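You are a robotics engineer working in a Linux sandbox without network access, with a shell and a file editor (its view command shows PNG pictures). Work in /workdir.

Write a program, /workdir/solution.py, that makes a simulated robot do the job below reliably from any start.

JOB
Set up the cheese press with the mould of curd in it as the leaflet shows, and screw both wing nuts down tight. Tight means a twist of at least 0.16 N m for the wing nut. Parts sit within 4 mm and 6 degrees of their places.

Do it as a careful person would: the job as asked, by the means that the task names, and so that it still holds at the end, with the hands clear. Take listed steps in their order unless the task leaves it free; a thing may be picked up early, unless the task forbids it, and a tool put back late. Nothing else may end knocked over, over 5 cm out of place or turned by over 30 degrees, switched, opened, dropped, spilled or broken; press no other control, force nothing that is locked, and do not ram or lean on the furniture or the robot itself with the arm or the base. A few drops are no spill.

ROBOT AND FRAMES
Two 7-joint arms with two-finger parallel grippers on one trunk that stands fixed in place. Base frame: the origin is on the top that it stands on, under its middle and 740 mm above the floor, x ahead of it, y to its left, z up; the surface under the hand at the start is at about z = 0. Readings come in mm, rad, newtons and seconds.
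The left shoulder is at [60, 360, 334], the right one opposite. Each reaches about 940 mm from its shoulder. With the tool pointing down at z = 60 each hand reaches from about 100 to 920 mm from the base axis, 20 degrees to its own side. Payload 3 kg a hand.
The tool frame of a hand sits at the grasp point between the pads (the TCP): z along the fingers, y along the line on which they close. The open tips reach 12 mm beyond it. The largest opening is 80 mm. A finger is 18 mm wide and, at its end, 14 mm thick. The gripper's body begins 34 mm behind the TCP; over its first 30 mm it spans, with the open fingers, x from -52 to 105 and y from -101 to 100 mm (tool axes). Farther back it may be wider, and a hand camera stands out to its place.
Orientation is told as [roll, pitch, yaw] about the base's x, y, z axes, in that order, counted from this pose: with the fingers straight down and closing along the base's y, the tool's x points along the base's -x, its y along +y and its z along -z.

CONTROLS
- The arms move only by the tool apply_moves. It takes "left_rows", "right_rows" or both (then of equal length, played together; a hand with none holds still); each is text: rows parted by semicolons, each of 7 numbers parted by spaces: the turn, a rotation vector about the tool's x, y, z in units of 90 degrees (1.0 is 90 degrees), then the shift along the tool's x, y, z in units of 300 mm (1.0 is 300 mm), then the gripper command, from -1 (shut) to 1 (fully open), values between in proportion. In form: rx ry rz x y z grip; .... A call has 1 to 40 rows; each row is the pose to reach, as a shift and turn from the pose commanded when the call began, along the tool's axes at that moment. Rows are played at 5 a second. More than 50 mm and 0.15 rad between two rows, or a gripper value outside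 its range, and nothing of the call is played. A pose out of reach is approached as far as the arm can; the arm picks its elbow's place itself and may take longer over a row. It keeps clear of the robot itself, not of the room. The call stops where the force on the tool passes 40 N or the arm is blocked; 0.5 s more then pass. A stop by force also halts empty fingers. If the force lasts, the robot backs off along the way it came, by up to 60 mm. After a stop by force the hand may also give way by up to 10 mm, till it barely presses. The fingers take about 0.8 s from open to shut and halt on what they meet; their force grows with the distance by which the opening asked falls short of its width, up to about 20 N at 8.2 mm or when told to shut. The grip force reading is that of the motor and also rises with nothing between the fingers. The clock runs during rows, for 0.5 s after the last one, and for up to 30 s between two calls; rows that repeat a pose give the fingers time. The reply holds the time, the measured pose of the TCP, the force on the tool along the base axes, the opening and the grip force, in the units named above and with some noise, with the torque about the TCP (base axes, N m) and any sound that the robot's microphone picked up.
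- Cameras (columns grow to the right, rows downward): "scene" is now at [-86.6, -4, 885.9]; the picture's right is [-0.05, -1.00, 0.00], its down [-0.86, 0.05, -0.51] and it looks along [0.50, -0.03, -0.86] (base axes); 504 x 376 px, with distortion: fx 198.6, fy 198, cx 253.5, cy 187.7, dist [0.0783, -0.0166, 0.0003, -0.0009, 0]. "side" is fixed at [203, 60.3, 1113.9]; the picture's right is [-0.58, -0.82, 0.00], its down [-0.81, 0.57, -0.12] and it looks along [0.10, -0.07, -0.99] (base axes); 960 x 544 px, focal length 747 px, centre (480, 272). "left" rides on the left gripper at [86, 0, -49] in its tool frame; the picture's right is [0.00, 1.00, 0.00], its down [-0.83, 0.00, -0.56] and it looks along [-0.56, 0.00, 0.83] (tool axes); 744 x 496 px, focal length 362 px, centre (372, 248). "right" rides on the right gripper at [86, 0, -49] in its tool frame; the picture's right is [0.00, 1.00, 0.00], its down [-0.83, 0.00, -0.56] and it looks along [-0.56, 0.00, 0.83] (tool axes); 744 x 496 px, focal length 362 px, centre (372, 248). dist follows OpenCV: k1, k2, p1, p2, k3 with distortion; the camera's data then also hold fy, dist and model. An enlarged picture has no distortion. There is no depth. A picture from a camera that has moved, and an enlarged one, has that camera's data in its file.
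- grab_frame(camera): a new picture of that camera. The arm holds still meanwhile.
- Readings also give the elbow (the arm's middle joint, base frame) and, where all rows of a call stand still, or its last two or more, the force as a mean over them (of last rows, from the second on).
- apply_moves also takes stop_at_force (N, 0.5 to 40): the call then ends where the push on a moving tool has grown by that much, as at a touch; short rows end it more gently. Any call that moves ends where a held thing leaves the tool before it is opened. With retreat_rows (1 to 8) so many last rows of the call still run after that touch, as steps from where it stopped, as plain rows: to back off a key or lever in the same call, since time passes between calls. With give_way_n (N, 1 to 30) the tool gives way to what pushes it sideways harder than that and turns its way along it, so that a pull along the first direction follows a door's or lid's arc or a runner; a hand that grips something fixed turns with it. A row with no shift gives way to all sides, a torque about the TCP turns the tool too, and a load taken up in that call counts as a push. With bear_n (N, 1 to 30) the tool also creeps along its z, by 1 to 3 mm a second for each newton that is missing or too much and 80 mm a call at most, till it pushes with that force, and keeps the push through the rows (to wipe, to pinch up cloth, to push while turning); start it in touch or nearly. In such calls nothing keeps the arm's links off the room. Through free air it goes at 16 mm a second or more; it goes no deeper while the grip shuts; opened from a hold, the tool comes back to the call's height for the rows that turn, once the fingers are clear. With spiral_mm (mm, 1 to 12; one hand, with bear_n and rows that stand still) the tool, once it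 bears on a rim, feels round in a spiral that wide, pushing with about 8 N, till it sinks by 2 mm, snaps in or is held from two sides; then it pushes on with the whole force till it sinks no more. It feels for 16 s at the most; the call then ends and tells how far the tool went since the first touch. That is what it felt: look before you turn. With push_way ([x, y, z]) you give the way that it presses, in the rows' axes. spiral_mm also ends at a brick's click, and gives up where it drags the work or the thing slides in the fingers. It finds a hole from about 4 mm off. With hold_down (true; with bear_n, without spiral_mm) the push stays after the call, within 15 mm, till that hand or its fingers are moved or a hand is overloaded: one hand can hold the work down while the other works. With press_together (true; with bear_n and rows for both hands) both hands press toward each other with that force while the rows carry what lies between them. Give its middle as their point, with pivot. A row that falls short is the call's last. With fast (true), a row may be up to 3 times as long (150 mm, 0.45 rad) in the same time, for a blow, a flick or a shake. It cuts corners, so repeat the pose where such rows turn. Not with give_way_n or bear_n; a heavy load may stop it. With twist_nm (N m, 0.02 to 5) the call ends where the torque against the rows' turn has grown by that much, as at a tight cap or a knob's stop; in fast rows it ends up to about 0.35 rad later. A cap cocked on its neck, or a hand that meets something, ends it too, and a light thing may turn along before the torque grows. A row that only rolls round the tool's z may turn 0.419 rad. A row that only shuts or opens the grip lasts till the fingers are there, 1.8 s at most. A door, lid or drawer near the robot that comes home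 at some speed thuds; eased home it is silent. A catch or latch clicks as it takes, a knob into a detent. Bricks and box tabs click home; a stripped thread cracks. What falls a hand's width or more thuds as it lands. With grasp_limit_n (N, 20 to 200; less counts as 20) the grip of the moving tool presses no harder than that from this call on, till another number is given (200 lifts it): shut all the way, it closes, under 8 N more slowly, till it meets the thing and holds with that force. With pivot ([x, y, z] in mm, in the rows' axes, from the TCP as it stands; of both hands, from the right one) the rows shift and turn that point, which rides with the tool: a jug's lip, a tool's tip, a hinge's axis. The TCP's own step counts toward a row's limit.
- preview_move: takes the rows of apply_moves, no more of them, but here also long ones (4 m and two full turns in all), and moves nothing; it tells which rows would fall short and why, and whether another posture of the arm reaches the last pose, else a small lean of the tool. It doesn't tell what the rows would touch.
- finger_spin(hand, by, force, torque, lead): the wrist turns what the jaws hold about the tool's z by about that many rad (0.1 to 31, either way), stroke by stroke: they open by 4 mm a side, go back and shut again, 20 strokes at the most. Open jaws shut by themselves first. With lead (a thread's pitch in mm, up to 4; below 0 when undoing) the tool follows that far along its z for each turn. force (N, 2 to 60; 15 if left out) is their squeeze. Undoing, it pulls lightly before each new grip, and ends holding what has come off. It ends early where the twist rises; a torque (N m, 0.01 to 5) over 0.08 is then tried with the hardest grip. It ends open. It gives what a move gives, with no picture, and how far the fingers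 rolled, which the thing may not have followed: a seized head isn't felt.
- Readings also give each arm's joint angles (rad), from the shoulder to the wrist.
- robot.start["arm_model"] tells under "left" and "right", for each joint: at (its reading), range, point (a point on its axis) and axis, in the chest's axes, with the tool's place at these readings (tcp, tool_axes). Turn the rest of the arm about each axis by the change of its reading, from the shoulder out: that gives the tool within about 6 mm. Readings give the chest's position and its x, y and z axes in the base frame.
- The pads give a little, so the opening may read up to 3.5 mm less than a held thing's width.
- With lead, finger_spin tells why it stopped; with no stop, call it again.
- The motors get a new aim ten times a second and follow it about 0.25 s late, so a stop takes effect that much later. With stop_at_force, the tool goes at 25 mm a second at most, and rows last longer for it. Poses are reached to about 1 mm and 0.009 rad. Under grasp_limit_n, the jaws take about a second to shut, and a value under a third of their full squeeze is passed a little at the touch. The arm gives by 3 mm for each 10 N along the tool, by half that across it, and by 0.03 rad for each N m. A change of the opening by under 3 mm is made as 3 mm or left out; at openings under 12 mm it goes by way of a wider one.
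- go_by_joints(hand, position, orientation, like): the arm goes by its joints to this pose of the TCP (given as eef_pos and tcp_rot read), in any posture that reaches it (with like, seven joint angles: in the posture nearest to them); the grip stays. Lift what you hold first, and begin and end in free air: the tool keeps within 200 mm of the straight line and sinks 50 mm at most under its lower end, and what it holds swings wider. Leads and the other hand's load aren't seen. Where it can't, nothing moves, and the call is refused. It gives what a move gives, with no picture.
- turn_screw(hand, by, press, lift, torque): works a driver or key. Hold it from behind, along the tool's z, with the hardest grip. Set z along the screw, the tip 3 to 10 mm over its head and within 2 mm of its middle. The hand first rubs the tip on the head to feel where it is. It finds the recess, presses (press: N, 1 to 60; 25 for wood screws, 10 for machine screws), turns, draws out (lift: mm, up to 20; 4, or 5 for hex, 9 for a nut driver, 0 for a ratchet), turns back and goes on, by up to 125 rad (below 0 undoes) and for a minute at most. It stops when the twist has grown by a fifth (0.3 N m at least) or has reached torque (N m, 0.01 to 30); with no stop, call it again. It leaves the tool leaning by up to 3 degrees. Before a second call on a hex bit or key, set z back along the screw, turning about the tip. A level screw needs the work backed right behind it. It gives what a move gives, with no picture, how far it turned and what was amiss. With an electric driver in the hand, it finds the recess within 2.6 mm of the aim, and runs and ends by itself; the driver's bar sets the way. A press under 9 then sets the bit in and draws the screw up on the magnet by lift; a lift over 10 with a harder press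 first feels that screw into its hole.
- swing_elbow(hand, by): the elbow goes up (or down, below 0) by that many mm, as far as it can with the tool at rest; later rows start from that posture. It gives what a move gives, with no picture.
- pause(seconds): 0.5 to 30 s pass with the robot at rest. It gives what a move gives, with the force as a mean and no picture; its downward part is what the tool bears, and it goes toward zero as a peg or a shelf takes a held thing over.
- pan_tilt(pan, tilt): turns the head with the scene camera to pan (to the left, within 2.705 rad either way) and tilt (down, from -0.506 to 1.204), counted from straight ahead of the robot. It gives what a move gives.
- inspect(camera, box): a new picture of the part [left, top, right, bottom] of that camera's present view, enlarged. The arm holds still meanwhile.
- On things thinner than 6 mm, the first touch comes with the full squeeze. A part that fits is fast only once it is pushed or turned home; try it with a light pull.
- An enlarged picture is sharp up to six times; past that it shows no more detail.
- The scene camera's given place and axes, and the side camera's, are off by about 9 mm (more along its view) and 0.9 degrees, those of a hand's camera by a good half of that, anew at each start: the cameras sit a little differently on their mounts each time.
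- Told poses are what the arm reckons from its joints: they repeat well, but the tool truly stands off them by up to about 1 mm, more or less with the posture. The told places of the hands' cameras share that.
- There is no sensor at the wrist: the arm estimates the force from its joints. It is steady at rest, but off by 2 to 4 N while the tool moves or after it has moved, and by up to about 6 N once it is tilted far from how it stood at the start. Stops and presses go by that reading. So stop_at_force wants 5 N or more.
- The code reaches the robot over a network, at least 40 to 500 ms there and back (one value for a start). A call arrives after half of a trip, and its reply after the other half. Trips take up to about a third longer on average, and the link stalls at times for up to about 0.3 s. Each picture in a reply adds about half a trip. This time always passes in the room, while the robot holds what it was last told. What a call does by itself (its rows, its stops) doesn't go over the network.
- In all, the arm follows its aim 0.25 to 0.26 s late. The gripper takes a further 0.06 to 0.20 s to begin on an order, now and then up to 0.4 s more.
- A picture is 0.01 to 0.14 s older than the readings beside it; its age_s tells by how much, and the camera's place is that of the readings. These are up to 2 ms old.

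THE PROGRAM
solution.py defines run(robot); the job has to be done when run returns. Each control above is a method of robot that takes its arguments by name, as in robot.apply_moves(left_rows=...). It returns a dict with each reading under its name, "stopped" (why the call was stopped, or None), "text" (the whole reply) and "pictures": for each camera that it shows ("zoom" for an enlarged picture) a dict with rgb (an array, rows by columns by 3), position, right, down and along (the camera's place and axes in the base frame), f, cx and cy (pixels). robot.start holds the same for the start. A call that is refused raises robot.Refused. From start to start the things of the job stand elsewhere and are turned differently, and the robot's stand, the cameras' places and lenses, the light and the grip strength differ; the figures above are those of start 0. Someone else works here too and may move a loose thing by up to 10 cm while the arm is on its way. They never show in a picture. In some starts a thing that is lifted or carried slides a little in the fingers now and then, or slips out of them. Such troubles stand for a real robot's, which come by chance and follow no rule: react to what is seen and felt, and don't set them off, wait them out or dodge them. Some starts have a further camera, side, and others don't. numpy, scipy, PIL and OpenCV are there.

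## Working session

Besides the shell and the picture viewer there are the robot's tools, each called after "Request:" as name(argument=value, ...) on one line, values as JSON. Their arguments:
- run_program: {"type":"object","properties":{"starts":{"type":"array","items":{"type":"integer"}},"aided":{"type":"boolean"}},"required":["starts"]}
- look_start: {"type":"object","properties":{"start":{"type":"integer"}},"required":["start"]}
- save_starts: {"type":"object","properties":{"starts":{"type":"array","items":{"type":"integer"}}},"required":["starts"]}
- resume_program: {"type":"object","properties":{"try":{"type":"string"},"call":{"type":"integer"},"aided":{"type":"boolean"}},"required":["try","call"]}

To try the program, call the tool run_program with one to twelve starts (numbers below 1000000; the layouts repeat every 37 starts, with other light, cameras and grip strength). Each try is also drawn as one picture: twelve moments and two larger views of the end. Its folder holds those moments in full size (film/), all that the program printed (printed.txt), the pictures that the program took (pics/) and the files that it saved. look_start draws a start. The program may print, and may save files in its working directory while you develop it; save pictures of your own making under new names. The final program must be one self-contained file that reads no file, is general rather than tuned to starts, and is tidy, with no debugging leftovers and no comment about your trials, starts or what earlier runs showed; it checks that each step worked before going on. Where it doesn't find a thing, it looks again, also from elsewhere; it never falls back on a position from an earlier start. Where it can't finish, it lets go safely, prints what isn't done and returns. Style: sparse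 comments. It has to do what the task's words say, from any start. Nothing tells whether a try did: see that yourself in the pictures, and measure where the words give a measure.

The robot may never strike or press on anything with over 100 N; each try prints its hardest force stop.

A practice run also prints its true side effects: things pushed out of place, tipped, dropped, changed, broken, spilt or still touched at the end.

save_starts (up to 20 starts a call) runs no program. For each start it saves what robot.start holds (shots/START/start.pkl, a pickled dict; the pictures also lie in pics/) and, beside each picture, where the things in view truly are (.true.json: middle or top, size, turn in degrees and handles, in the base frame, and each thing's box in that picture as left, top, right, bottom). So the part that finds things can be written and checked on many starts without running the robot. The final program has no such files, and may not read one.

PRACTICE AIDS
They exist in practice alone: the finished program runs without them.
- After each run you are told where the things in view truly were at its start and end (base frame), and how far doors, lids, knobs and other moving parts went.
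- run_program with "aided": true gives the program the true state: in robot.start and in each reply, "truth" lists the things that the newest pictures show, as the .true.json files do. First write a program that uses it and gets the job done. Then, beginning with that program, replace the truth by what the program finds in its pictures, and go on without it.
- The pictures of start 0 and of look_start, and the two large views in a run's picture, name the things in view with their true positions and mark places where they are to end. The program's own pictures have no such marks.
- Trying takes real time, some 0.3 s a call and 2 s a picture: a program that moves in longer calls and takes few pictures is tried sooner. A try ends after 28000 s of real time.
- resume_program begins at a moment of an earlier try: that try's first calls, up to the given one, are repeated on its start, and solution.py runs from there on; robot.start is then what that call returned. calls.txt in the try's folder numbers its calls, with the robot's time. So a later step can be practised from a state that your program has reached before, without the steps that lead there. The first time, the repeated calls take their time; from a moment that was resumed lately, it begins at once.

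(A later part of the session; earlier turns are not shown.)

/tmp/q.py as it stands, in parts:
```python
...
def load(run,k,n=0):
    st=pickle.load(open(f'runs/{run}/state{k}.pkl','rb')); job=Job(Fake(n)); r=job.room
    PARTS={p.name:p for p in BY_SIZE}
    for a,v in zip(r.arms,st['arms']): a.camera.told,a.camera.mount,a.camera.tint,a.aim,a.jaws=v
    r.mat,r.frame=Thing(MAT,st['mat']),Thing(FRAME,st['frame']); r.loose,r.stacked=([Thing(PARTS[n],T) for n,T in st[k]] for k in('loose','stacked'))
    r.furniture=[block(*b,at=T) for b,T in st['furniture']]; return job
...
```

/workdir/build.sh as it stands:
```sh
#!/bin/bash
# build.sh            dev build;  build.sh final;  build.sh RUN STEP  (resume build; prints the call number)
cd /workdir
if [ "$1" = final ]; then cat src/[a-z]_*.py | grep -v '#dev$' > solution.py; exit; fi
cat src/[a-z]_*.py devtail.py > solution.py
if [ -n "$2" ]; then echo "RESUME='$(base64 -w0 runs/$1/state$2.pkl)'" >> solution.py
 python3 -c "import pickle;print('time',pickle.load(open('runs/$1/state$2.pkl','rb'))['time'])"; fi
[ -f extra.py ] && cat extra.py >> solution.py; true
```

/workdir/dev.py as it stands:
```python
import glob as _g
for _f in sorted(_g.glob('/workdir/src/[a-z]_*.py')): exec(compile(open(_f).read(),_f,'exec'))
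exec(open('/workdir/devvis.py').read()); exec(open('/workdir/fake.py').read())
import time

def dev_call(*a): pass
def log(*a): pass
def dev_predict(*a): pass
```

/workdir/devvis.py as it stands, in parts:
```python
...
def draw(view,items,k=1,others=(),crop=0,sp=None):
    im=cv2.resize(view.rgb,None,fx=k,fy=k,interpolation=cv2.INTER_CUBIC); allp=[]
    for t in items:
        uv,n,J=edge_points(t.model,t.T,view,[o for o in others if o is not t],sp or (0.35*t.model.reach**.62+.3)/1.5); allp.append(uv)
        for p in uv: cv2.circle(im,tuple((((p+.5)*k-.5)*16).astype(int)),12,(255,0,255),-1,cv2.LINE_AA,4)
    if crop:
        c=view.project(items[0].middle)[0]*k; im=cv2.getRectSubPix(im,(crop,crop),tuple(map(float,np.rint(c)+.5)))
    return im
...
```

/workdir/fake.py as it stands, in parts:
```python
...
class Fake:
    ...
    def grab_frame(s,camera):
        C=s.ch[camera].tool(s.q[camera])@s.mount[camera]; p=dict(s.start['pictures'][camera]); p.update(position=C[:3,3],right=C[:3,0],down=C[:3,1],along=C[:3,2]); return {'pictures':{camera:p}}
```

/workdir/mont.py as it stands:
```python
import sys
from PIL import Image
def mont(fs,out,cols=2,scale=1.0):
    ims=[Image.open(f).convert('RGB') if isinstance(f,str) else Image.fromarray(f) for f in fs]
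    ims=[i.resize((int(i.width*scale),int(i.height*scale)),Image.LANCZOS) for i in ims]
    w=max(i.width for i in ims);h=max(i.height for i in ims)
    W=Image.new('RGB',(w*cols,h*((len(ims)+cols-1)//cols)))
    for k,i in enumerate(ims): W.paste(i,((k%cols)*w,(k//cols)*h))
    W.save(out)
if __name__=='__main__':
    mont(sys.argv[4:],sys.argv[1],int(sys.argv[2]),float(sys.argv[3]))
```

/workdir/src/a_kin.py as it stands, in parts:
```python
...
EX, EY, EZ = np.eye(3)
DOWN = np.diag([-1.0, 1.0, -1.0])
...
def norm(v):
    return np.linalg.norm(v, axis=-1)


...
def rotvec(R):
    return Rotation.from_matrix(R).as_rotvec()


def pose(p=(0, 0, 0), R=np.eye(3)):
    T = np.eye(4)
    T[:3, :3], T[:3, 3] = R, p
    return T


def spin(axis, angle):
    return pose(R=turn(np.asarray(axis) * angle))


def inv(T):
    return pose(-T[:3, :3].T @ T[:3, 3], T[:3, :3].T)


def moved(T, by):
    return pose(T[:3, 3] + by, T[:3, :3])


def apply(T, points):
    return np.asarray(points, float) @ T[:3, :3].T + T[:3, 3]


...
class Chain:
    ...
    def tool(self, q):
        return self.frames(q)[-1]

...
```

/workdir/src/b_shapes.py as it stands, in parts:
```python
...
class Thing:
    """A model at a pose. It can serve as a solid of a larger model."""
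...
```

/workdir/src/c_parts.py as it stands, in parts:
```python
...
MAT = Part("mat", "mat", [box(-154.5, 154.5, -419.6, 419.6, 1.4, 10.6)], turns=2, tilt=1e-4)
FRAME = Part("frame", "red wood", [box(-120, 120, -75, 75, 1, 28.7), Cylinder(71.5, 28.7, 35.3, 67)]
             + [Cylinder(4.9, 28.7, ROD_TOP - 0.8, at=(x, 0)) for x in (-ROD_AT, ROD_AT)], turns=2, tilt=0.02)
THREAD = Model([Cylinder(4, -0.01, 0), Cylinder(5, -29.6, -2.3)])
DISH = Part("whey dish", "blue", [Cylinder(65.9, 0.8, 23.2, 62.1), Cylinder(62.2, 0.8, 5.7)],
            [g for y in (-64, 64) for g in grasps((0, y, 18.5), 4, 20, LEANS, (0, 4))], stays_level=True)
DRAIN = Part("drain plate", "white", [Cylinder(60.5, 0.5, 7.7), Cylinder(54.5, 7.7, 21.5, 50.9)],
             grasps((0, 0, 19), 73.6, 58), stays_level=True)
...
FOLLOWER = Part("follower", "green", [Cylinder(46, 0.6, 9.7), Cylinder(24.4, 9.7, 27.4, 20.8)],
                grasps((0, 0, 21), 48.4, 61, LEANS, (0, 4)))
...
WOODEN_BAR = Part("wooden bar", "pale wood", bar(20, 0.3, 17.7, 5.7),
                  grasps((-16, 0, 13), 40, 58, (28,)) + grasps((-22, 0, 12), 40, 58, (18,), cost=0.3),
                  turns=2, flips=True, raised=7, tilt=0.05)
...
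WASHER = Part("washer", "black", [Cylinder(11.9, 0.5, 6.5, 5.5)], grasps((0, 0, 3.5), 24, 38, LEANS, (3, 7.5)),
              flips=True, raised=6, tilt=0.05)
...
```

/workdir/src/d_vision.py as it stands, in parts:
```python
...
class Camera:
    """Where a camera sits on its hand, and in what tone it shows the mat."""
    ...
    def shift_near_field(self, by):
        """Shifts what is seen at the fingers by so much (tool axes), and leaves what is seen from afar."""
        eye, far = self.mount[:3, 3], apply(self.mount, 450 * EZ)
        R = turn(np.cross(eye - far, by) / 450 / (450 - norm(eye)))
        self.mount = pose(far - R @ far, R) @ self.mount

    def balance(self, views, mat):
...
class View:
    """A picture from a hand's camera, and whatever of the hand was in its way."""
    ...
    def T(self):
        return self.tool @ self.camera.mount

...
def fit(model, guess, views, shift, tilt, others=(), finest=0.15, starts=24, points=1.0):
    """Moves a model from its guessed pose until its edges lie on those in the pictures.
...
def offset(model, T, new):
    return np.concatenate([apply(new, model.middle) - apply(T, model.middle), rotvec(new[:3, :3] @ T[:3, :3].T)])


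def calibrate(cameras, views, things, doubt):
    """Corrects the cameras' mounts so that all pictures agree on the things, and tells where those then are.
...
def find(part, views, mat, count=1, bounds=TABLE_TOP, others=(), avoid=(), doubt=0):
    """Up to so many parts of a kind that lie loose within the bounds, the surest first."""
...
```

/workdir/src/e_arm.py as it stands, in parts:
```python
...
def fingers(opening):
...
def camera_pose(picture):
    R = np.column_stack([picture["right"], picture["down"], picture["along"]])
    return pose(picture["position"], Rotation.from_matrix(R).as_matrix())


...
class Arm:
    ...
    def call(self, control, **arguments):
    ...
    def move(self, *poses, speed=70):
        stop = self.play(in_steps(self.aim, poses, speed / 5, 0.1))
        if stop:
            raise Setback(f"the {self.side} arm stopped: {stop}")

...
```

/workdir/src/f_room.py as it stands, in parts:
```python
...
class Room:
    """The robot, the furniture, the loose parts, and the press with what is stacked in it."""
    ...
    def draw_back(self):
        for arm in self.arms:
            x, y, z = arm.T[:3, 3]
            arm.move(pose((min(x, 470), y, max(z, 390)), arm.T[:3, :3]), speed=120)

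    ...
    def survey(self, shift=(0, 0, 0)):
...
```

```bash
cd /workdir; head -22 runs/021_start0/printed.txt | cut -c1-170;  python3 mont.py v/m.jpg 3 0.6 runs/021_start0/s00{3,4,6,7,8,9}.jpg
```

```text
[335] === STEP 6 washer
[349]   posture left [ 0.74 -0.09 -0.58 -2.13  0.29  1.5   0.01] got [ 0.81 -0.1  -0.64 -2.13  0.28  1.5   0.02]
[355]   s1 locate 0.75/86 0.70
[357]   s2 locate 0.62/86 0.59
[359]   s3 locate 0.72/86 0.68
[359] pick washer right [ 419.22 -319.61   23.36] tilt 0.00
[363] opening 22.10 24
[366]   s4 hold 0.81/70 0.81 0.82 [-0.1   1.29 -0.29  0.   -0.29  0.  ] [ 0.03  1.3  -0.38 -0.03 -0.37 -0.01]
[368]   posture right [ 0.24  0.11  0.74 -2.09 -0.15  1.7   0.33] got [ 0.36  0.1   0.62 -2.1  -0.13  1.71  0.32]
[370]   s5 press 0.45/288 [ 0.2   0.9  -0.   -0.    0.    0.06]
[373]   s6 hold 0.77/71 0.77 0.77 [-0.02 -0.01  0.03 -0.12 -0.03 -0.07] [-0.07 -0.01  0.07 -0.35 -0.1  -0.2 ]
[373]   s7 guide 0.60/402 [-0.58 -0.68 -0.87  0.   -0.   -0.  ]
[375]   s8 hold 0.76/70 0.76 0.76 [ 0.   -0.   -0.01 -0.08 -0.02 -0.04] [ 0.02 -0.   -0.02 -0.25 -0.   -0.14]
[379]   stop apply_moves the force on the tool changed by as much as was as [ 0.8  0.8 -0.1]
[379] try 0 0 [ 0.2  -0.07  2.91] touch [ 0.06 -0.03  0.51] [ 0.8  0.8 -0.1]
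[382]   stop apply_moves the force on the tool changed by as much as was as [ 0.9  0.3 -0.2]
[382] try 0.60 0 [ 0.21 -0.06  2.83] touch [0.75 0.02 0.03] [ 0.9  0.3 -0.2]
[385]   stop apply_moves the force on the tool changed by as much as was as [ 0.   0.  -0.2]
[385] try 1.20 0 [ 0.9  -0.24  3.03] touch [ 1.37 -0.66  0.33] [ 0.   0.  -0.2]
[389]   stop apply_moves the force on the tool changed by as much as was as [ 1.5 -0.7 -0.1]
[389] try 1.80 0 [1.82 0.15 2.72] touch [2.17 0.37 0.42] [ 1.5 -0.7 -0.1]
[392]   stop apply_moves the force on the tool changed by as much as was as [ 1.   0.8 -0.5]
```

View /workdir/v/m.jpg

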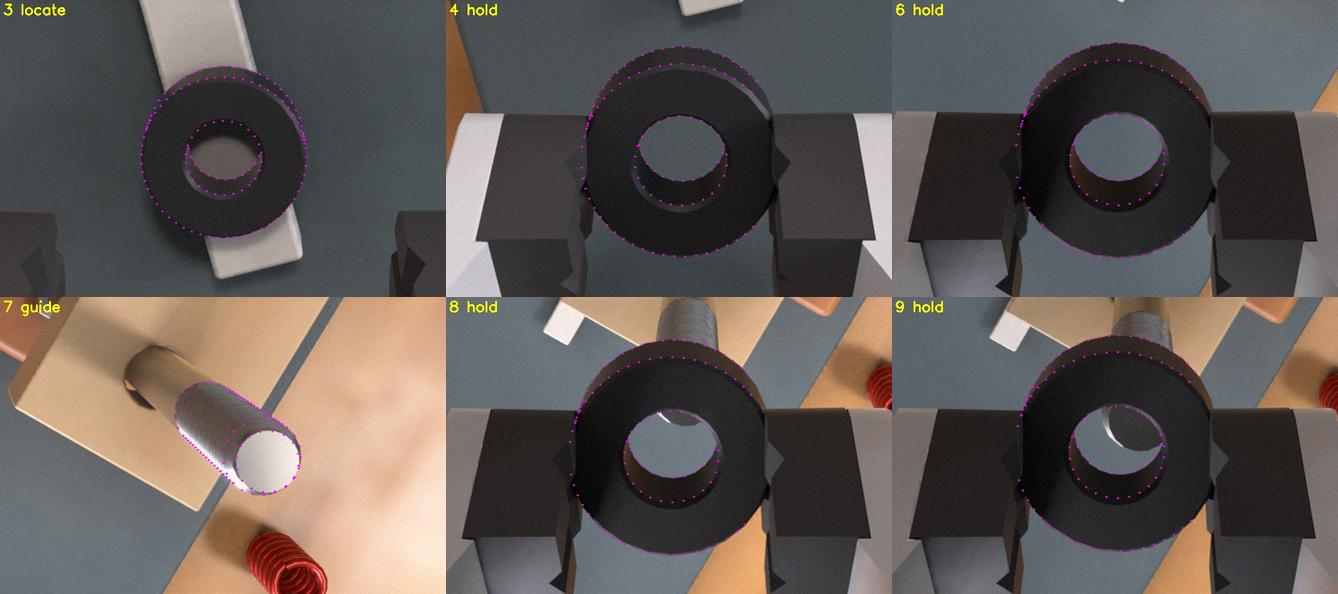

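```bash
cd /workdir; ls runs/021_start0/pics/*.png | tr '\n' ' '; cat > /tmp/r.py <<'E'
exec(open('dev.py').read())
st=pickle.load(open('runs/020_start0/state6.pkl','rb')); F=st['frame']
v=st['arms'][1]; cam=Camera(v[0]); cam.mount=v[1]; cam.shift_near_field(-.9*EY)
fs=sorted(glob.glob('runs/021_start0/pics/*zoom.png'))[-5:]
def V(f):
    c=json.load(open(f[:-4]+'.json')); c['rgb']=np.array(Image.open(f).convert('RGB')); return View(c,camera_pose(c)@inv(cam.told),cam)
VS=[V(f) for f in fs]; T=F@pose((95,0,245))
f=fit(THREAD,T,VS[:2],1.5,1e-4,finest=.1,points=3); print(f.support,offset(THREAD,T,f.T))
for v in VS: print(v.tool[:3,3],v.tool[:3,1],v.picture['age_s'])
for k in (0,1,3,4):
    g=fit(THREAD,f.T,[VS[k]],(1.5,1.5,.01),1e-4,finest=.1,points=3); print(k,g.support,offset(THREAD,f.T,g.T)[:3]@VS[k].tool[:3,:3])
mont([draw(VS[k],[f],sp=1) for k in (0,1,3,4)],'v/m.jpg',2,.8)
E
OMP_NUM_THREADS=1 python3 /tmp/r.py
```

```text
runs/021_start0/pics/288_zoom.png runs/021_start0/pics/290_zoom.png runs/021_start0/pics/292_zoom.png runs/021_start0/pics/299_zoom.png runs/021_start0/pics/302_right.png runs/021_start0/pics/304_zoom.png runs/021_start0/pics/306_zoom.png runs/021_start0/pics/307_zoom.png runs/021_start0/pics/309_zoom.png runs/021_start0/pics/352_zoom.png 0.5974924459983707 [ 0.194  0.611 -0.87  -0.    -0.     0.   ]
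[270.878 131.617 297.65 ] [-0.865 -0.501 -0.001] 0.023
[349.533 175.653 297.43 ] [-0.865 -0.501  0.   ] 0.035
[349.457 175.668 297.431] [-0.865 -0.501 -0.   ] 0.049
[317.98  142.104 279.043] [-0.865 -0.501 -0.   ] 0.041
[318.962 142.649 271.691] [-0.864 -0.504 -0.003] 0.029
0 0.6901577952481875 [-0.316 -0.541 -0.18 ]
1 0.7591710310346806 [ 0.003 -0.004  0.002]
3 0.33879355065391736 [-0.302 -0.421 -0.173]
4 0.3216981909115658 [-0.253 -0.464 -0.143]
```

View /workdir/v/m.jpg

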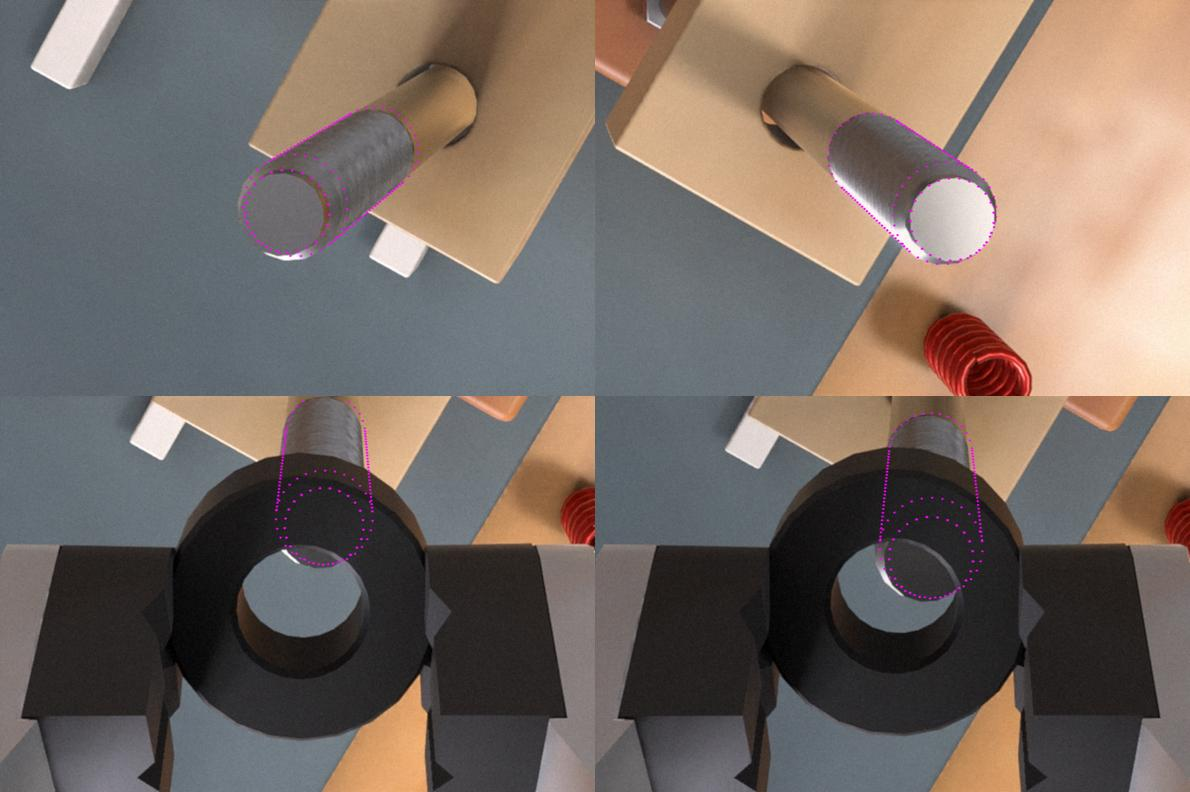

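```bash
cd /workdir; cat >> /tmp/r.py <<'E'
v=VS[3]; print('rod in tool',apply(inv(v.tool),f.T[:3,3]),'mount',cam.mount[:3,3],cam.told[:3,3])
for g in WASHER.holds:
    w=fit(WASHER,v.tool@inv(g.T),[v],2,.03)
    if w.support>.6: print(w.support,(inv(v.tool)@w.T)[:3,3],w.T[:3,2],w.T[:3,3],f.T[:3,3])
E
OMP_NUM_THREADS=1 python3 /tmp/r.py | tail -5; sed -n '/def install/,/dev_hook/p' src/h_job.py
```

```text
3 0.33879355065391736 [-0.302 -0.421 -0.173]
4 0.3216981909115658 [-0.253 -0.464 -0.143]
rod in tool [-6.091  2.339 22.916] mount [ 92.732   3.015 -53.996] [ 85.898   1.1   -49.028]
0.7070171172271205 [-1.629  0.394 13.814] [ 0.009 -0.     1.   ] [320.364 137.207 266.238] [319.002 135.684 256.12 ]
0.7059074827763252 [-1.739  0.39  13.886] [ 0.011 -0.002  1.   ] [320.337 137.26  266.12 ] [319.002 135.684 256.12 ]
    def install(self, arm, seat):
        room, part = self.room, seat.part
        way = self.planner.place(arm, arm.grasp, seat)
        if way.q is None:
            raise Setback(f"the {part.name} can't be put in as it is held")
        room.travel(arm, way.q)
        self.track_press(arm.look())
        views, (*sights, top) = [], way.leg[::3][:len(seat.sights) + 1]
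        for T in sights:
            arm.move(T)
            marks = [apply(room.frame.T @ seat.guide.T, solid.corners()) for solid in seat.guide.model.solids]
            if seat.rods:
                marks = [min(marks, key=lambda points: norm(points.mean(0) - apply(T, (40, 0, 0))))]
            views.append(arm.look(np.vstack(marks), 6))
        self.check_hold(arm)
        target, up = self.sight_seat(seat, views), room.frame.T[:3, 2]

        def tool_at(height):
            T = nearest_alike(part, moved(target, up * height), top @ arm.held.T, part is NUT)
            return T @ arm.held.back

        arm.move(tool_at(ROD_TOP + 28 - seat.z), tool_at(seat.entry + 10), speed=60)
        self.check_hold(arm)
        arm.move(tool_at(seat.entry + 7), tool_at(seat.entry + 3), speed=30)
        dev_hook(self, arm, seat, locals())  #dev
```

```bash
cd /workdir; cat > /tmp/r.py <<'E'
exec(open('dev.py').read())
for n in range(0,37,4):
    r=Room(Fake(n)); o=[]
    for a in r.arms:
        p=r.robot.start['pictures'][a.side]
        o+=[a.camera.told[:3,3],rotvec(a.camera.told[:3,:3]),(inv(a.chain.tool(a.q))@camera_pose(p))[:3,3]]
    print(n,*o)
s=Fake(0).start; print({k:v for k,v in s['pictures']['right'].items() if k!='rgb'},s['right_eef_pos'],s['right_tcp_rot'])
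E
OMP_NUM_THREADS=1 python3 /tmp/r.py
```

```text
0 [ 86.102   0.2   -48.872] [-0.467 -0.467  1.521] [ 85.845   0.796 -48.906] [ 85.898   1.1   -49.028] [-0.469 -0.467  1.521] [ 86.094   0.969 -48.631]
4 [ 86.2   0.1 -48.7] [-0.467 -0.467  1.52 ] [ 85.836   0.188 -48.858] [ 83.5   1.  -44.9] [-0.468 -0.467  1.52 ] [ 83.828   0.246 -44.848]
8 [ 86.6     0.027 -48.7  ] [-0.467 -0.469  1.52 ] [ 86.617   0.392 -48.963] [ 86.896  -0.576 -48.728] [-0.468 -0.47   1.519] [ 86.82   -0.549 -48.993]
12 [ 85.649  -0.2   -48.514] [-0.467 -0.469  1.52 ] [ 85.624   0.107 -48.294] [ 85.1   0.5 -48.8] [-0.466 -0.469  1.52 ] [ 85.176   0.29  -49.4  ]
16 [ 86.3   0.1 -48.7] [-0.467 -0.468  1.519] [ 85.992  -0.006 -49.234] [ 86.9   0.1 -48.6] [-0.468 -0.468  1.519] [ 87.042  -0.431 -48.21 ]
20 [ 85.9     0.414 -49.   ] [-0.465 -0.469  1.52 ] [ 85.784   0.919 -48.814] [ 85.4   0.5 -48.8] [-0.465 -0.469  1.519] [ 85.49    1.171 -49.285]
24 [ 85.6  -0.1 -49. ] [-0.466 -0.468  1.519] [ 86.094  -0.099 -48.015] [ 85.351   0.856 -48.956] [-0.465 -0.468  1.52 ] [ 85.401   0.721 -49.125]
28 [ 85.798  -0.3   -48.829] [-0.469 -0.468  1.519] [ 85.765   0.156 -49.316] [ 85.303  -0.6   -48.771] [-0.468 -0.466  1.522] [ 85.075  -0.719 -49.7  ]
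32 [ 86.697  -0.51  -48.426] [-0.469 -0.467  1.518] [ 86.183  -0.714 -48.689] [ 86.3  -1.  -48.9] [-0.469 -0.468  1.518] [ 86.217  -1.031 -49.344]
36 [ 90.3  -0.3 -46.2] [-0.467 -0.467  1.519] [ 90.503  -0.962 -45.886] [ 86.4  -0.9 -48.7] [-0.467 -0.466  1.519] [ 86.627  -0.664 -48.792]
{'position': array([ 390.9, -204.7,  349.3]), 'right': array([0.001, 1.   , 0.001]), 'down': array([ 0.828, -0.002,  0.56 ]), 'along': array([ 0.56 ,  0.001, -0.828]), 'f': 361.7, 'cx': 372.0, 'cy': 248.0, 'age_s': 0.032} [476.7, -205.8, 300.1] [0.0, 0.002, 0.0]
```

```bash
cd /workdir; cat > extra.py <<'E'
def run(robot):
    r=Room(robot); 
    def show(a,tag):
        rep=robot.grab_frame(camera=a.side); r.readings={**r.readings,**{k:v for k,v in rep.items() if k!='pictures'}}
        C=inv(a.T)@camera_pose(rep['pictures'][a.side]); print(tag,a.side,a.T[:3,3],C[:3,3],rotvec(a.camera.told[:3,:3].T@C[:3,:3])*1000,(inv(a.chain.tool(a.q))@a.T)[:3,3])
    for a in r.arms:
        print('start',a.camera.told[:3,3]); show(a,'t0'); a.call('pause',seconds=1); show(a,'t1')
    a=r.arms[1]
    for d,w in (((0,40,0),0),((-60,0,0),0),((0,0,50),0),((0,0,0),1.5),((0,-80,0),-1.5),((0,0,0),-1.5)):
        a.move(moved(a.aim,d)@spin(EZ,w)); show(a,'mv'); a.call('pause',seconds=.5); show(a,'  ')
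E
./build.sh
```

```text
(no output)
```

Request:
run_program(starts=[0])

```text
start 0: the program ran to its end; ended at 26 s after 30 calls; force stops 0; side effects: none; picture: runs/022_start0/film.png
truly, at the start (base frame, mm): cheese press frame middle [318.0, 40.0, 135.0], turned -90.0 degrees; whey dish middle [305.0, 325.0, 24.0], turned -90.0 degrees; drain plate middle [462.0, 325.0, 23.0], turned -90.0 degrees; mould of curd middle [472.0, -225.0, 55.0], turned -90.0 degrees; round follower middle [285.0, -220.0, 26.0], turned -90.0 degrees; pusher block middle [442.0, -374.0, 40.0], turned 29.0 degrees; wooden press bar middle [380.0, 208.0, 31.0], turned 0.0 degrees; metal top bar middle [380.0, -128.0, 26.0], turned 0.0 degrees; thick washer middle [260.0, -320.0, 24.0], turned -90.0 degrees; thick washer middle [366.0, -320.0, 24.0], turned -90.0 degrees; pressure spring middle [194.0, 180.0, 16.0], turned -24.0 degrees; thick washer middle [313.0, -320.0, 24.0], turned -90.0 degrees; thick washer middle [419.0, -320.0, 24.0], turned -90.0 degrees; pressure spring middle [336.0, 449.0, 28.0], turned -32.0 degrees; wing nut middle [420.0, 427.0, 24.0], turned -90.0 degrees; wing nut middle [490.0, 427.0, 24.0], turned -90.0 degrees
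truly, at the end (base frame, mm): cheese press frame middle [318.0, 40.0, 135.0], turned -90.0 degrees; whey dish middle [305.0, 325.0, 24.0], turned -90.0 degrees; drain plate middle [462.0, 325.0, 23.0], turned -90.0 degrees; mould of curd middle [472.0, -225.0, 55.0], turned -90.0 degrees; round follower middle [285.0, -220.0, 26.0], turned -90.0 degrees; pusher block middle [442.0, -374.0, 40.0], turned 29.0 degrees; wooden press bar middle [380.0, 208.0, 31.0], turned 0.0 degrees; metal top bar middle [380.0, -128.0, 26.0], turned 0.0 degrees; thick washer middle [260.0, -320.0, 24.0], turned -90.0 degrees; thick washer middle [366.0, -320.0, 24.0], turned -90.0 degrees; pressure spring middle [194.0, 180.0, 16.0], turned -24.0 degrees; thick washer middle [313.0, -320.0, 24.0], turned -90.0 degrees; thick washer middle [419.0, -320.0, 24.0], turned -90.0 degrees; pressure spring middle [336.0, 449.0, 28.0], turned -32.0 degrees; wing nut middle [420.0, 427.0, 24.0], turned -90.0 degrees; wing nut middle [490.0, 427.0, 24.0], turned -90.0 degrees
start [ 86.1    0.2  -48.87]
t0 left [654.8 174.1 359.6] [ 86.2    0.2  -48.87] [0.5  0.01 0.12] [-0.31  0.78 -0.13]
t1 left [654.8 174.1 359.6] [ 86.1    0.2  -48.87] [ 0.14 -0.   -0.  ] [-0.31  0.78 -0.13]
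start [ 85.9    1.1  -49.03]
t0 right [ 476.7 -205.9  300.1] [ 85.9    1.2  -49.03] [ 0.14 -0.05  0.  ] [ 0.29 -0.23  0.57]
t1 right [ 476.7 -205.9  300.1] [ 85.9    1.2  -49.03] [ 0.14 -0.05  0.  ] [ 0.29 -0.23  0.57]
mv right [ 476.4 -165.8  300.4] [ 85.9    1.1  -48.73] [-0.22  1.11  0.48] [-0.65 -0.61 -0.18]
   right [ 476.3 -166.2  300.4] [ 85.8    1.2  -48.83] [-0.22  0.33  0.1 ] [0.21 0.41 0.09]
mv right [ 416.5 -165.7  300.2] [ 85.8   0.8 -48.8] [ 0.61 -0.51  0.09] [-0.15  0.06 -0.26]
   right [ 416.7 -165.6  300.2] [ 85.9    0.8  -48.73] [-0.12 -0.34 -0.3 ] [0.15 0.09 0.09]
mv right [ 416.3 -166.2  350.5] [ 85.8    1.   -48.53] [-0.44 -0.14 -0.03] [ 0.3  -0.02  0.35]
   right [ 416.4 -166.1  350.5] [ 85.8    1.   -48.43] [-0.3  -0.06 -0.12] [ 0.16 -0.    0.12]
[15]   drift right [ 1.09 -0.52 -0.53 -2.47 -0.28  1.99  0.74] -> [ 0.81 -0.47 -0.29 -2.48 -0.14  2.02  2.12] got [ 0.7  -0.45 -0.18 -2.48 -0.09  2.03  2.08]
mv right [ 416.5 -165.7  350. ] [ 86.78   0.3  -48.85] [ 3.12 -1.4  -1.42] [ 0.22 -0.03  0.22]
   right [ 416.5 -165.7  349.8] [ 87.     0.18 -48.97] [ 0.87 -0.68 -1.69] [0.07 0.01 0.38]
mv right [ 416.5 -245.5  350. ] [ 86.1    0.72 -48.93] [ 0.22 -0.14 -0.38] [-0.21 -0.01  0.11]
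   right [ 416.5 -245.9  350.2] [ 85.9    0.98 -48.73] [ 0.06  2.04 -0.03] [ 0.02  0.3  -0.09]
mv right [ 416.7 -246.1  350.1] [ 85.11   0.16 -48.6 ] [-2.64 -0.39 -0.06] [ 0.28 -0.01 -0.15]
   right [ 416.6 -246.   350.1] [ 85.12  -0.03 -48.6 ] [-2.57 -0.06 -1.79] [-0.51  0.37 -0.15]
```

```bash
cd /workdir; rm extra.py; cat > /tmp/r.py <<'E'
exec(open('dev.py').read())
d,cams,views=survey(37,False)
for v in d['views']: print(v[0],(inv(v[2])@camera_pose(v[1]))[:3,3],v[3][:3,3])
E
OMP_NUM_THREADS=1 python3 /tmp/r.py; cat /tmp/t.py; ls surveys
```

```text
left [ 85.8   0.6 -48.7] [ 85.8   0.6 -48.7]
left [ 85.8   0.6 -48.7] [ 85.8   0.6 -48.7]
left [ 85.8   0.6 -48.7] [ 85.8   0.6 -48.7]
left [ 85.8   0.6 -48.7] [ 85.8   0.6 -48.7]
left [ 85.8   0.6 -48.7] [ 85.8   0.6 -48.7]
right [ 86.4   0.8 -48.7] [ 86.4   0.8 -48.7]
right [ 86.4   0.8 -48.7] [ 86.4   0.8 -48.7]
right [ 86.4   0.8 -48.7] [ 86.4   0.8 -48.7]
right [ 86.4   0.8 -48.7] [ 86.4   0.8 -48.7]
right [ 86.4   0.8 -48.7] [ 86.4   0.8 -48.7]
exec(open('dev.py').read())
for n in [int(a) for a in sys.argv[1:]] or SURVEYS:
    t0=time.time(); d,cams,V=survey(n,False); M=true_mat(d['truth']); true=[true_thing(t,M) for t in d['truth']]
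    mat=find(MAT,V,None,doubt=5)[0]; mat=Thing(MAT,moved(mat.T,-EZ*mat.T[2,3])); [c.balance(V,mat) for c in cams]
    things=[mat]
    for p in (FRAME,DISH,DRAIN,FOLLOWER,WOODEN_BAR): things+=find(p,V,mat,others=things[1:],doubt=4)
    for doubt in (8,2): things=calibrate(cams,V,things,doubt)
    mat=things[0]; t1=time.time(); print(n,'mat',(mat.T-M)[:3,3].round(1),[(inv(m)@c.mount)[:3,3].round(1) for m,c in zip(np.load(f'surveys/{n}.npy'),cams)],round(t1-t0,1))
    got=[]; line=''
    for p,k in ((FRAME,1),(MOULD,1),(DISH,1),(DRAIN,1),(FOLLOWER,1),(WOODEN_BAR,1),(METAL_BAR,1),(PUSHER,1),(WASHER,4),(SPRING,2),(NUT,2)):
        f=find(p,V,mat,k+1,others=got); got+=f[:k]; line+=f' | {p.name[:4]}'
        for i,g in enumerate(f):
            e=min(norm(g.middle-t.middle) for t in true if t.model is p); line+=(f' {trust(g,V):.2f}/{e:.1f}' if i<k else f' ({trust(g,V):.2f})')+('!!' if e>3 and i<k else '')
        if len(f)<k: line+=' MISSING'
    print(line,round(time.time()-t1,1))
37.npy
37.pkl
38.npy
38.pkl
39.npy
39.pkl
41.npy
41.pkl
43.npy
43.pkl
47.npy
47.pkl
49.npy
49.pkl
50.npy
50.pkl
63.npy
63.pkl
71.npy
71.pkl
```

```bash
cd /workdir; cat > extra.py <<'E'
def run(robot):
    class R:
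        start=robot.start; out=[]
        def __getattr__(s,k): return getattr(robot,k)
        def grab_frame(s,camera):
            rep=robot.grab_frame(camera=camera); s.out.append((camera,rep['pictures'][camera],{k:v for k,v in rep.items() if k.startswith(camera+'_')})); return rep
    r=Room(R()); r.draw_back(); r.survey(); r.survey((30,-20,-110))
    pickle.dump(dict(out=R.out,start=robot.start),open('both.pkl','wb'))
E
./build.sh
```

```text
(no output)
```

Request:
run_program(starts=[0,43])

```text
start 0: the program crashed; ended at 67 s after 54 calls; force stops 1, the hardest at 85 N; side effects: press frame is still touched; picture: runs/023_start0/film.png
truly, at the start (base frame, mm): cheese press frame middle [318.0, 40.0, 135.0], turned -90.0 degrees; whey dish middle [305.0, 325.0, 24.0], turned -90.0 degrees; drain plate middle [462.0, 325.0, 23.0], turned -90.0 degrees; mould of curd middle [472.0, -225.0, 55.0], turned -90.0 degrees; round follower middle [285.0, -220.0, 26.0], turned -90.0 degrees; pusher block middle [442.0, -374.0, 40.0], turned 29.0 degrees; wooden press bar middle [380.0, 208.0, 31.0], turned 0.0 degrees; metal top bar middle [380.0, -128.0, 26.0], turned 0.0 degrees; thick washer middle [260.0, -320.0, 24.0], turned -90.0 degrees; thick washer middle [366.0, -320.0, 24.0], turned -90.0 degrees; pressure spring middle [194.0, 180.0, 16.0], turned -24.0 degrees; thick washer middle [313.0, -320.0, 24.0], turned -90.0 degrees; thick washer middle [419.0, -320.0, 24.0], turned -90.0 degrees; pressure spring middle [336.0, 449.0, 28.0], turned -32.0 degrees; wing nut middle [420.0, 427.0, 24.0], turned -90.0 degrees; wing nut middle [490.0, 427.0, 24.0], turned -90.0 degrees
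truly, at the end (base frame, mm): cheese press frame middle [322.0, 36.0, 135.0], turned -92.0 degrees; whey dish middle [305.0, 325.0, 24.0], turned -90.0 degrees; drain plate middle [462.0, 325.0, 23.0], turned -90.0 degrees; mould of curd middle [472.0, -225.0, 55.0], turned -90.0 degrees; round follower middle [285.0, -220.0, 26.0], turned -90.0 degrees; pusher block middle [442.0, -374.0, 40.0], turned 29.0 degrees; wooden press bar middle [380.0, 208.0, 31.0], turned 0.0 degrees; metal top bar middle [380.0, -128.0, 26.0], turned 0.0 degrees; thick washer middle [260.0, -320.0, 24.0], turned -90.0 degrees; thick washer middle [366.0, -320.0, 24.0], turned -90.0 degrees; pressure spring middle [194.0, 180.0, 16.0], turned -24.0 degrees; thick washer middle [313.0, -320.0, 24.0], turned -90.0 degrees; thick washer middle [419.0, -320.0, 24.0], turned -90.0 degrees; pressure spring middle [336.0, 449.0, 28.0], turned -32.0 degrees; wing nut middle [420.0, 427.0, 24.0], turned -90.0 degrees; wing nut middle [490.0, 427.0, 24.0], turned -90.0 degrees
[30]   posture right [-0.32  0.    1.13 -2.06 -0.11  1.36 -0.03] got [-0.27  0.    1.08 -2.06 -0.11  1.36 -0.02]
[37]   posture right [-0.34 -0.12 -0.25 -2.19  0.35  1.36  0.6 ] got [-0.4  -0.12 -0.2  -2.2   0.36  1.36  0.59]
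[63]   posture right [-0.54 -0.11  0.9  -2.13  0.17  1.46  0.19] got [-0.46 -0.1   0.83 -2.13  0.16  1.46  0.2 ]
[67]   posture right [ 0.28  0.34  0.47 -1.96 -0.38  1.35 -0.39] got [ 0.27  0.3   0.62 -1.98 -0.25  1.3  -0.34]
[67]   stop go_by_joints the force on the tool passed its limit at 85 N (th [1.1 0.5 0.9]
Traceback (most recent call last):
  File "solution.py", line 1812, in run
    r=Room(R()); r.draw_back(); r.survey(); r.survey((30,-20,-110))
                                            ~~~~~~~~^^^^^^^^^^^^^^^
  File "solution.py", line 1325, in survey
    views += self.view_from(arm, np.add(eye, shift) * (1, side, 1), (x, side * y, 0), side * roll)
             ~~~~~~~~~~~~~~^^^^^^^^^^^^^^^^^^^^^^^^^^^^^^^^^^^^^^^^^^^^^^^^^^^^^^^^^^^^^^^^^^^^^^^
  File "solution.py", line 1315, in view_from
    self.travel(arm, q)
    ~~~~~~~~~~~^^^^^^^^
  File "solution.py", line 1303, in travel
    arm.travel(goal, self.obstacles(arm))
    ~~~~~~~~~~^^^^^^^^^^^^^^^^^^^^^^^^^^^
  File "solution.py", line 1195, in travel
    raise Setback(f"the {self.side} arm left its way: {stop}")
<run_path>.Setback: the right arm left its way: stopped (right hand): the force on the tool passed its limit at 85 N (the readings are from after the stop); the commanded pose is now the measured one

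start 43: the program ran to its end; ended at 80 s after 64 calls; force stops 0; side effects: none; picture: runs/023_start43/film.png
truly, at the start (base frame, mm): cheese press frame middle [318.0, 140.0, 135.0], turned -90.0 degrees; whey dish middle [194.0, 556.0, 20.0], turned -165.0 degrees; drain plate middle [462.0, 425.0, 23.0], turned -90.0 degrees; mould of curd middle [532.0, -131.0, 55.0], turned -150.0 degrees; round follower middle [179.0, -58.0, 14.0], turned 130.0 degrees; pusher block middle [566.0, -254.0, 20.0], turned -89.0 degrees; wooden press bar middle [380.0, 308.0, 31.0], turned 0.0 degrees; metal top bar middle [380.0, -28.0, 26.0], turned 0.0 degrees; thick washer middle [260.0, -220.0, 24.0], turned -90.0 degrees; thick washer middle [366.0, -220.0, 24.0], turned -90.0 degrees; pressure spring middle [193.0, 282.0, 10.0], turned -91.0 degrees; thick washer middle [313.0, -220.0, 24.0], turned -90.0 degrees; thick washer middle [419.0, -220.0, 24.0], turned -90.0 degrees; pressure spring middle [309.0, 587.0, 10.0], turned -1.0 degrees; wing nut middle [435.0, 549.0, 22.0], turned -67.0 degrees; wing nut middle [517.0, 551.0, 22.0], turned -100.0 degrees
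truly, at the end (base frame, mm): cheese press frame middle [318.0, 140.0, 135.0], turned -90.0 degrees; whey dish middle [194.0, 556.0, 20.0], turned -165.0 degrees; drain plate middle [462.0, 425.0, 23.0], turned -90.0 degrees; mould of curd middle [532.0, -131.0, 55.0], turned -150.0 degrees; round follower middle [179.0, -58.0, 14.0], turned 130.0 degrees; pusher block middle [566.0, -254.0, 20.0], turned -89.0 degrees; wooden press bar middle [380.0, 308.0, 31.0], turned 0.0 degrees; metal top bar middle [380.0, -28.0, 26.0], turned 0.0 degrees; thick washer middle [260.0, -220.0, 24.0], turned -90.0 degrees; thick washer middle [366.0, -220.0, 24.0], turned -90.0 degrees; pressure spring middle [193.0, 282.0, 10.0], turned -91.0 degrees; thick washer middle [313.0, -220.0, 24.0], turned -90.0 degrees; thick washer middle [419.0, -220.0, 24.0], turned -90.0 degrees; pressure spring middle [309.0, 587.0, 10.0], turned -1.0 degrees; wing nut middle [436.0, 547.0, 21.0], turned -66.0 degrees; wing nut middle [516.0, 549.0, 21.0], turned -100.0 degrees
[28]   posture right [-0.35 -0.01  1.16 -2.06 -0.1   1.36 -0.03] got [-0.24 -0.    1.05 -2.06 -0.1   1.35 -0.03]
[35]   posture right [ 0.31 -0.19 -0.86 -2.2   0.29  1.4   0.69] got [ 0.25 -0.18 -0.81 -2.2   0.3   1.39  0.68]
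[43]   posture left [ 0.56 -0.03 -0.88 -2.08 -0.04  1.42 -0.1 ] got [ 0.4  -0.02 -0.73 -2.08 -0.04  1.42 -0.11]
[53]   posture left [ 0.19  0.02  0.33 -2.19 -0.36  1.42 -0.67] got [ 0.12  0.02  0.41 -2.2  -0.37  1.43 -0.68]
[54]   posture left [ 0.19  0.1   0.33 -2.24 -0.38  1.53 -0.62] got [ 0.12  0.1   0.41 -2.24 -0.39  1.53 -0.61]
[73]   posture right [ 0.03 -0.11  0.14 -2.4   0.07  1.63  0.15] got [-0.02 -0.11  0.19 -2.4   0.07  1.63  0.15]
[75]   posture right [ 0.05  0.02 -0.57 -2.19  0.37  1.42  0.67] got [-0.36  0.03 -0.15 -2.19  0.37  1.42  0.68]
```

```bash
cd /workdir; rm extra.py; cat > /tmp/r.py <<'E'
exec(open('dev.py').read())
d=pickle.load(open('runs/023_start43/both.pkl','rb'))
def T_of(side,r): return pose(r[side+'_eef_pos'],Rotation.from_euler('xyz',r[side+'_tcp_rot']).as_matrix()@DOWN)
told={}
for s in('left','right'):
    C=np.array([inv(T_of(s,r))@camera_pose(p) for sd,p,r in d['out'] if sd==s]); told[s]=pose(C[:,:3,3].mean(0),Rotation.from_matrix(C[:,:3,:3]).mean().as_matrix()); print(s,told[s][:3,3])
for s,p,r in d['out']: print(s,r[s+'_eef_pos'],(camera_pose(p)@inv(told[s]))[:3,3]-r[s+'_eef_pos'])
def build(al):
    cams={s:Camera(told[s]) for s in told}; V=[]
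    for s,p,r in d['out']:
        T=camera_pose(p)@inv(told[s]); T[:3,3]=al*T[:3,3]+(1-al)*np.array(r[s+'_eef_pos']); V.append(View(p,T,cams[s],[Thing(fingers(80),T)]))
    return list(cams.values()),V
cams,V=build(1); mat=find(MAT,V,None,doubt=5)[0]; mat=Thing(MAT,moved(mat.T,-EZ*mat.T[2,3])); [c.balance(V,mat) for c in cams]
things=[mat]
for p in (FRAME,DISH,DRAIN,FOLLOWER,WOODEN_BAR): things+=find(p,V,mat,others=things[1:],doubt=4)
things=calibrate(cams,V,things,8); things+=find(WASHER,V,things[0],4); M=[c.mount for c in cams]
for al in(-1,0,.5,1,1.5,2):
    cams,V=build(al)
    for c,m in zip(cams,M): c.mount=m
    th=things
    for doubt in(2,1): th=calibrate(cams,V,th,doubt)
    res=[]
    for v in V:
        for t in th[2:5]+th[6:]:
            f=fit(t.model,t.T,[v],(1.5,1.5,.01),1e-4,[o for o in th if o is not t],finest=.3)
            if f.support>.45 and f.count>25: res.append(norm(f.middle-t.middle))
    print(al,len(res),np.sqrt(np.mean(np.square(res))).round(3),np.median(res).round(3),[c.mount[:3,3] for c in cams])
E
OMP_NUM_THREADS=1 python3 /tmp/r.py
```

```text
Traceback (most recent call last):
  File "/tmp/r.py", line 6, in <module>
    C=np.array([inv(T_of(s,r))@camera_pose(p) for sd,p,r in d['out'] if sd==s]); told[s]=pose(C[:,:3,3].mean(0),Rotation.from_matrix(C[:,:3,:3]).mean().as_matrix()); print(s,told[s][:3,3])
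                    ~~~~^^^^^
  File "/tmp/r.py", line 3, in T_of
    def T_of(side,r): return pose(r[side+'_eef_pos'],Rotation.from_euler('xyz',r[side+'_tcp_rot']).as_matrix()@DOWN)
                                  ~^^^^^^^^^^^^^^^^^
KeyError: 'left_eef_pos'
```

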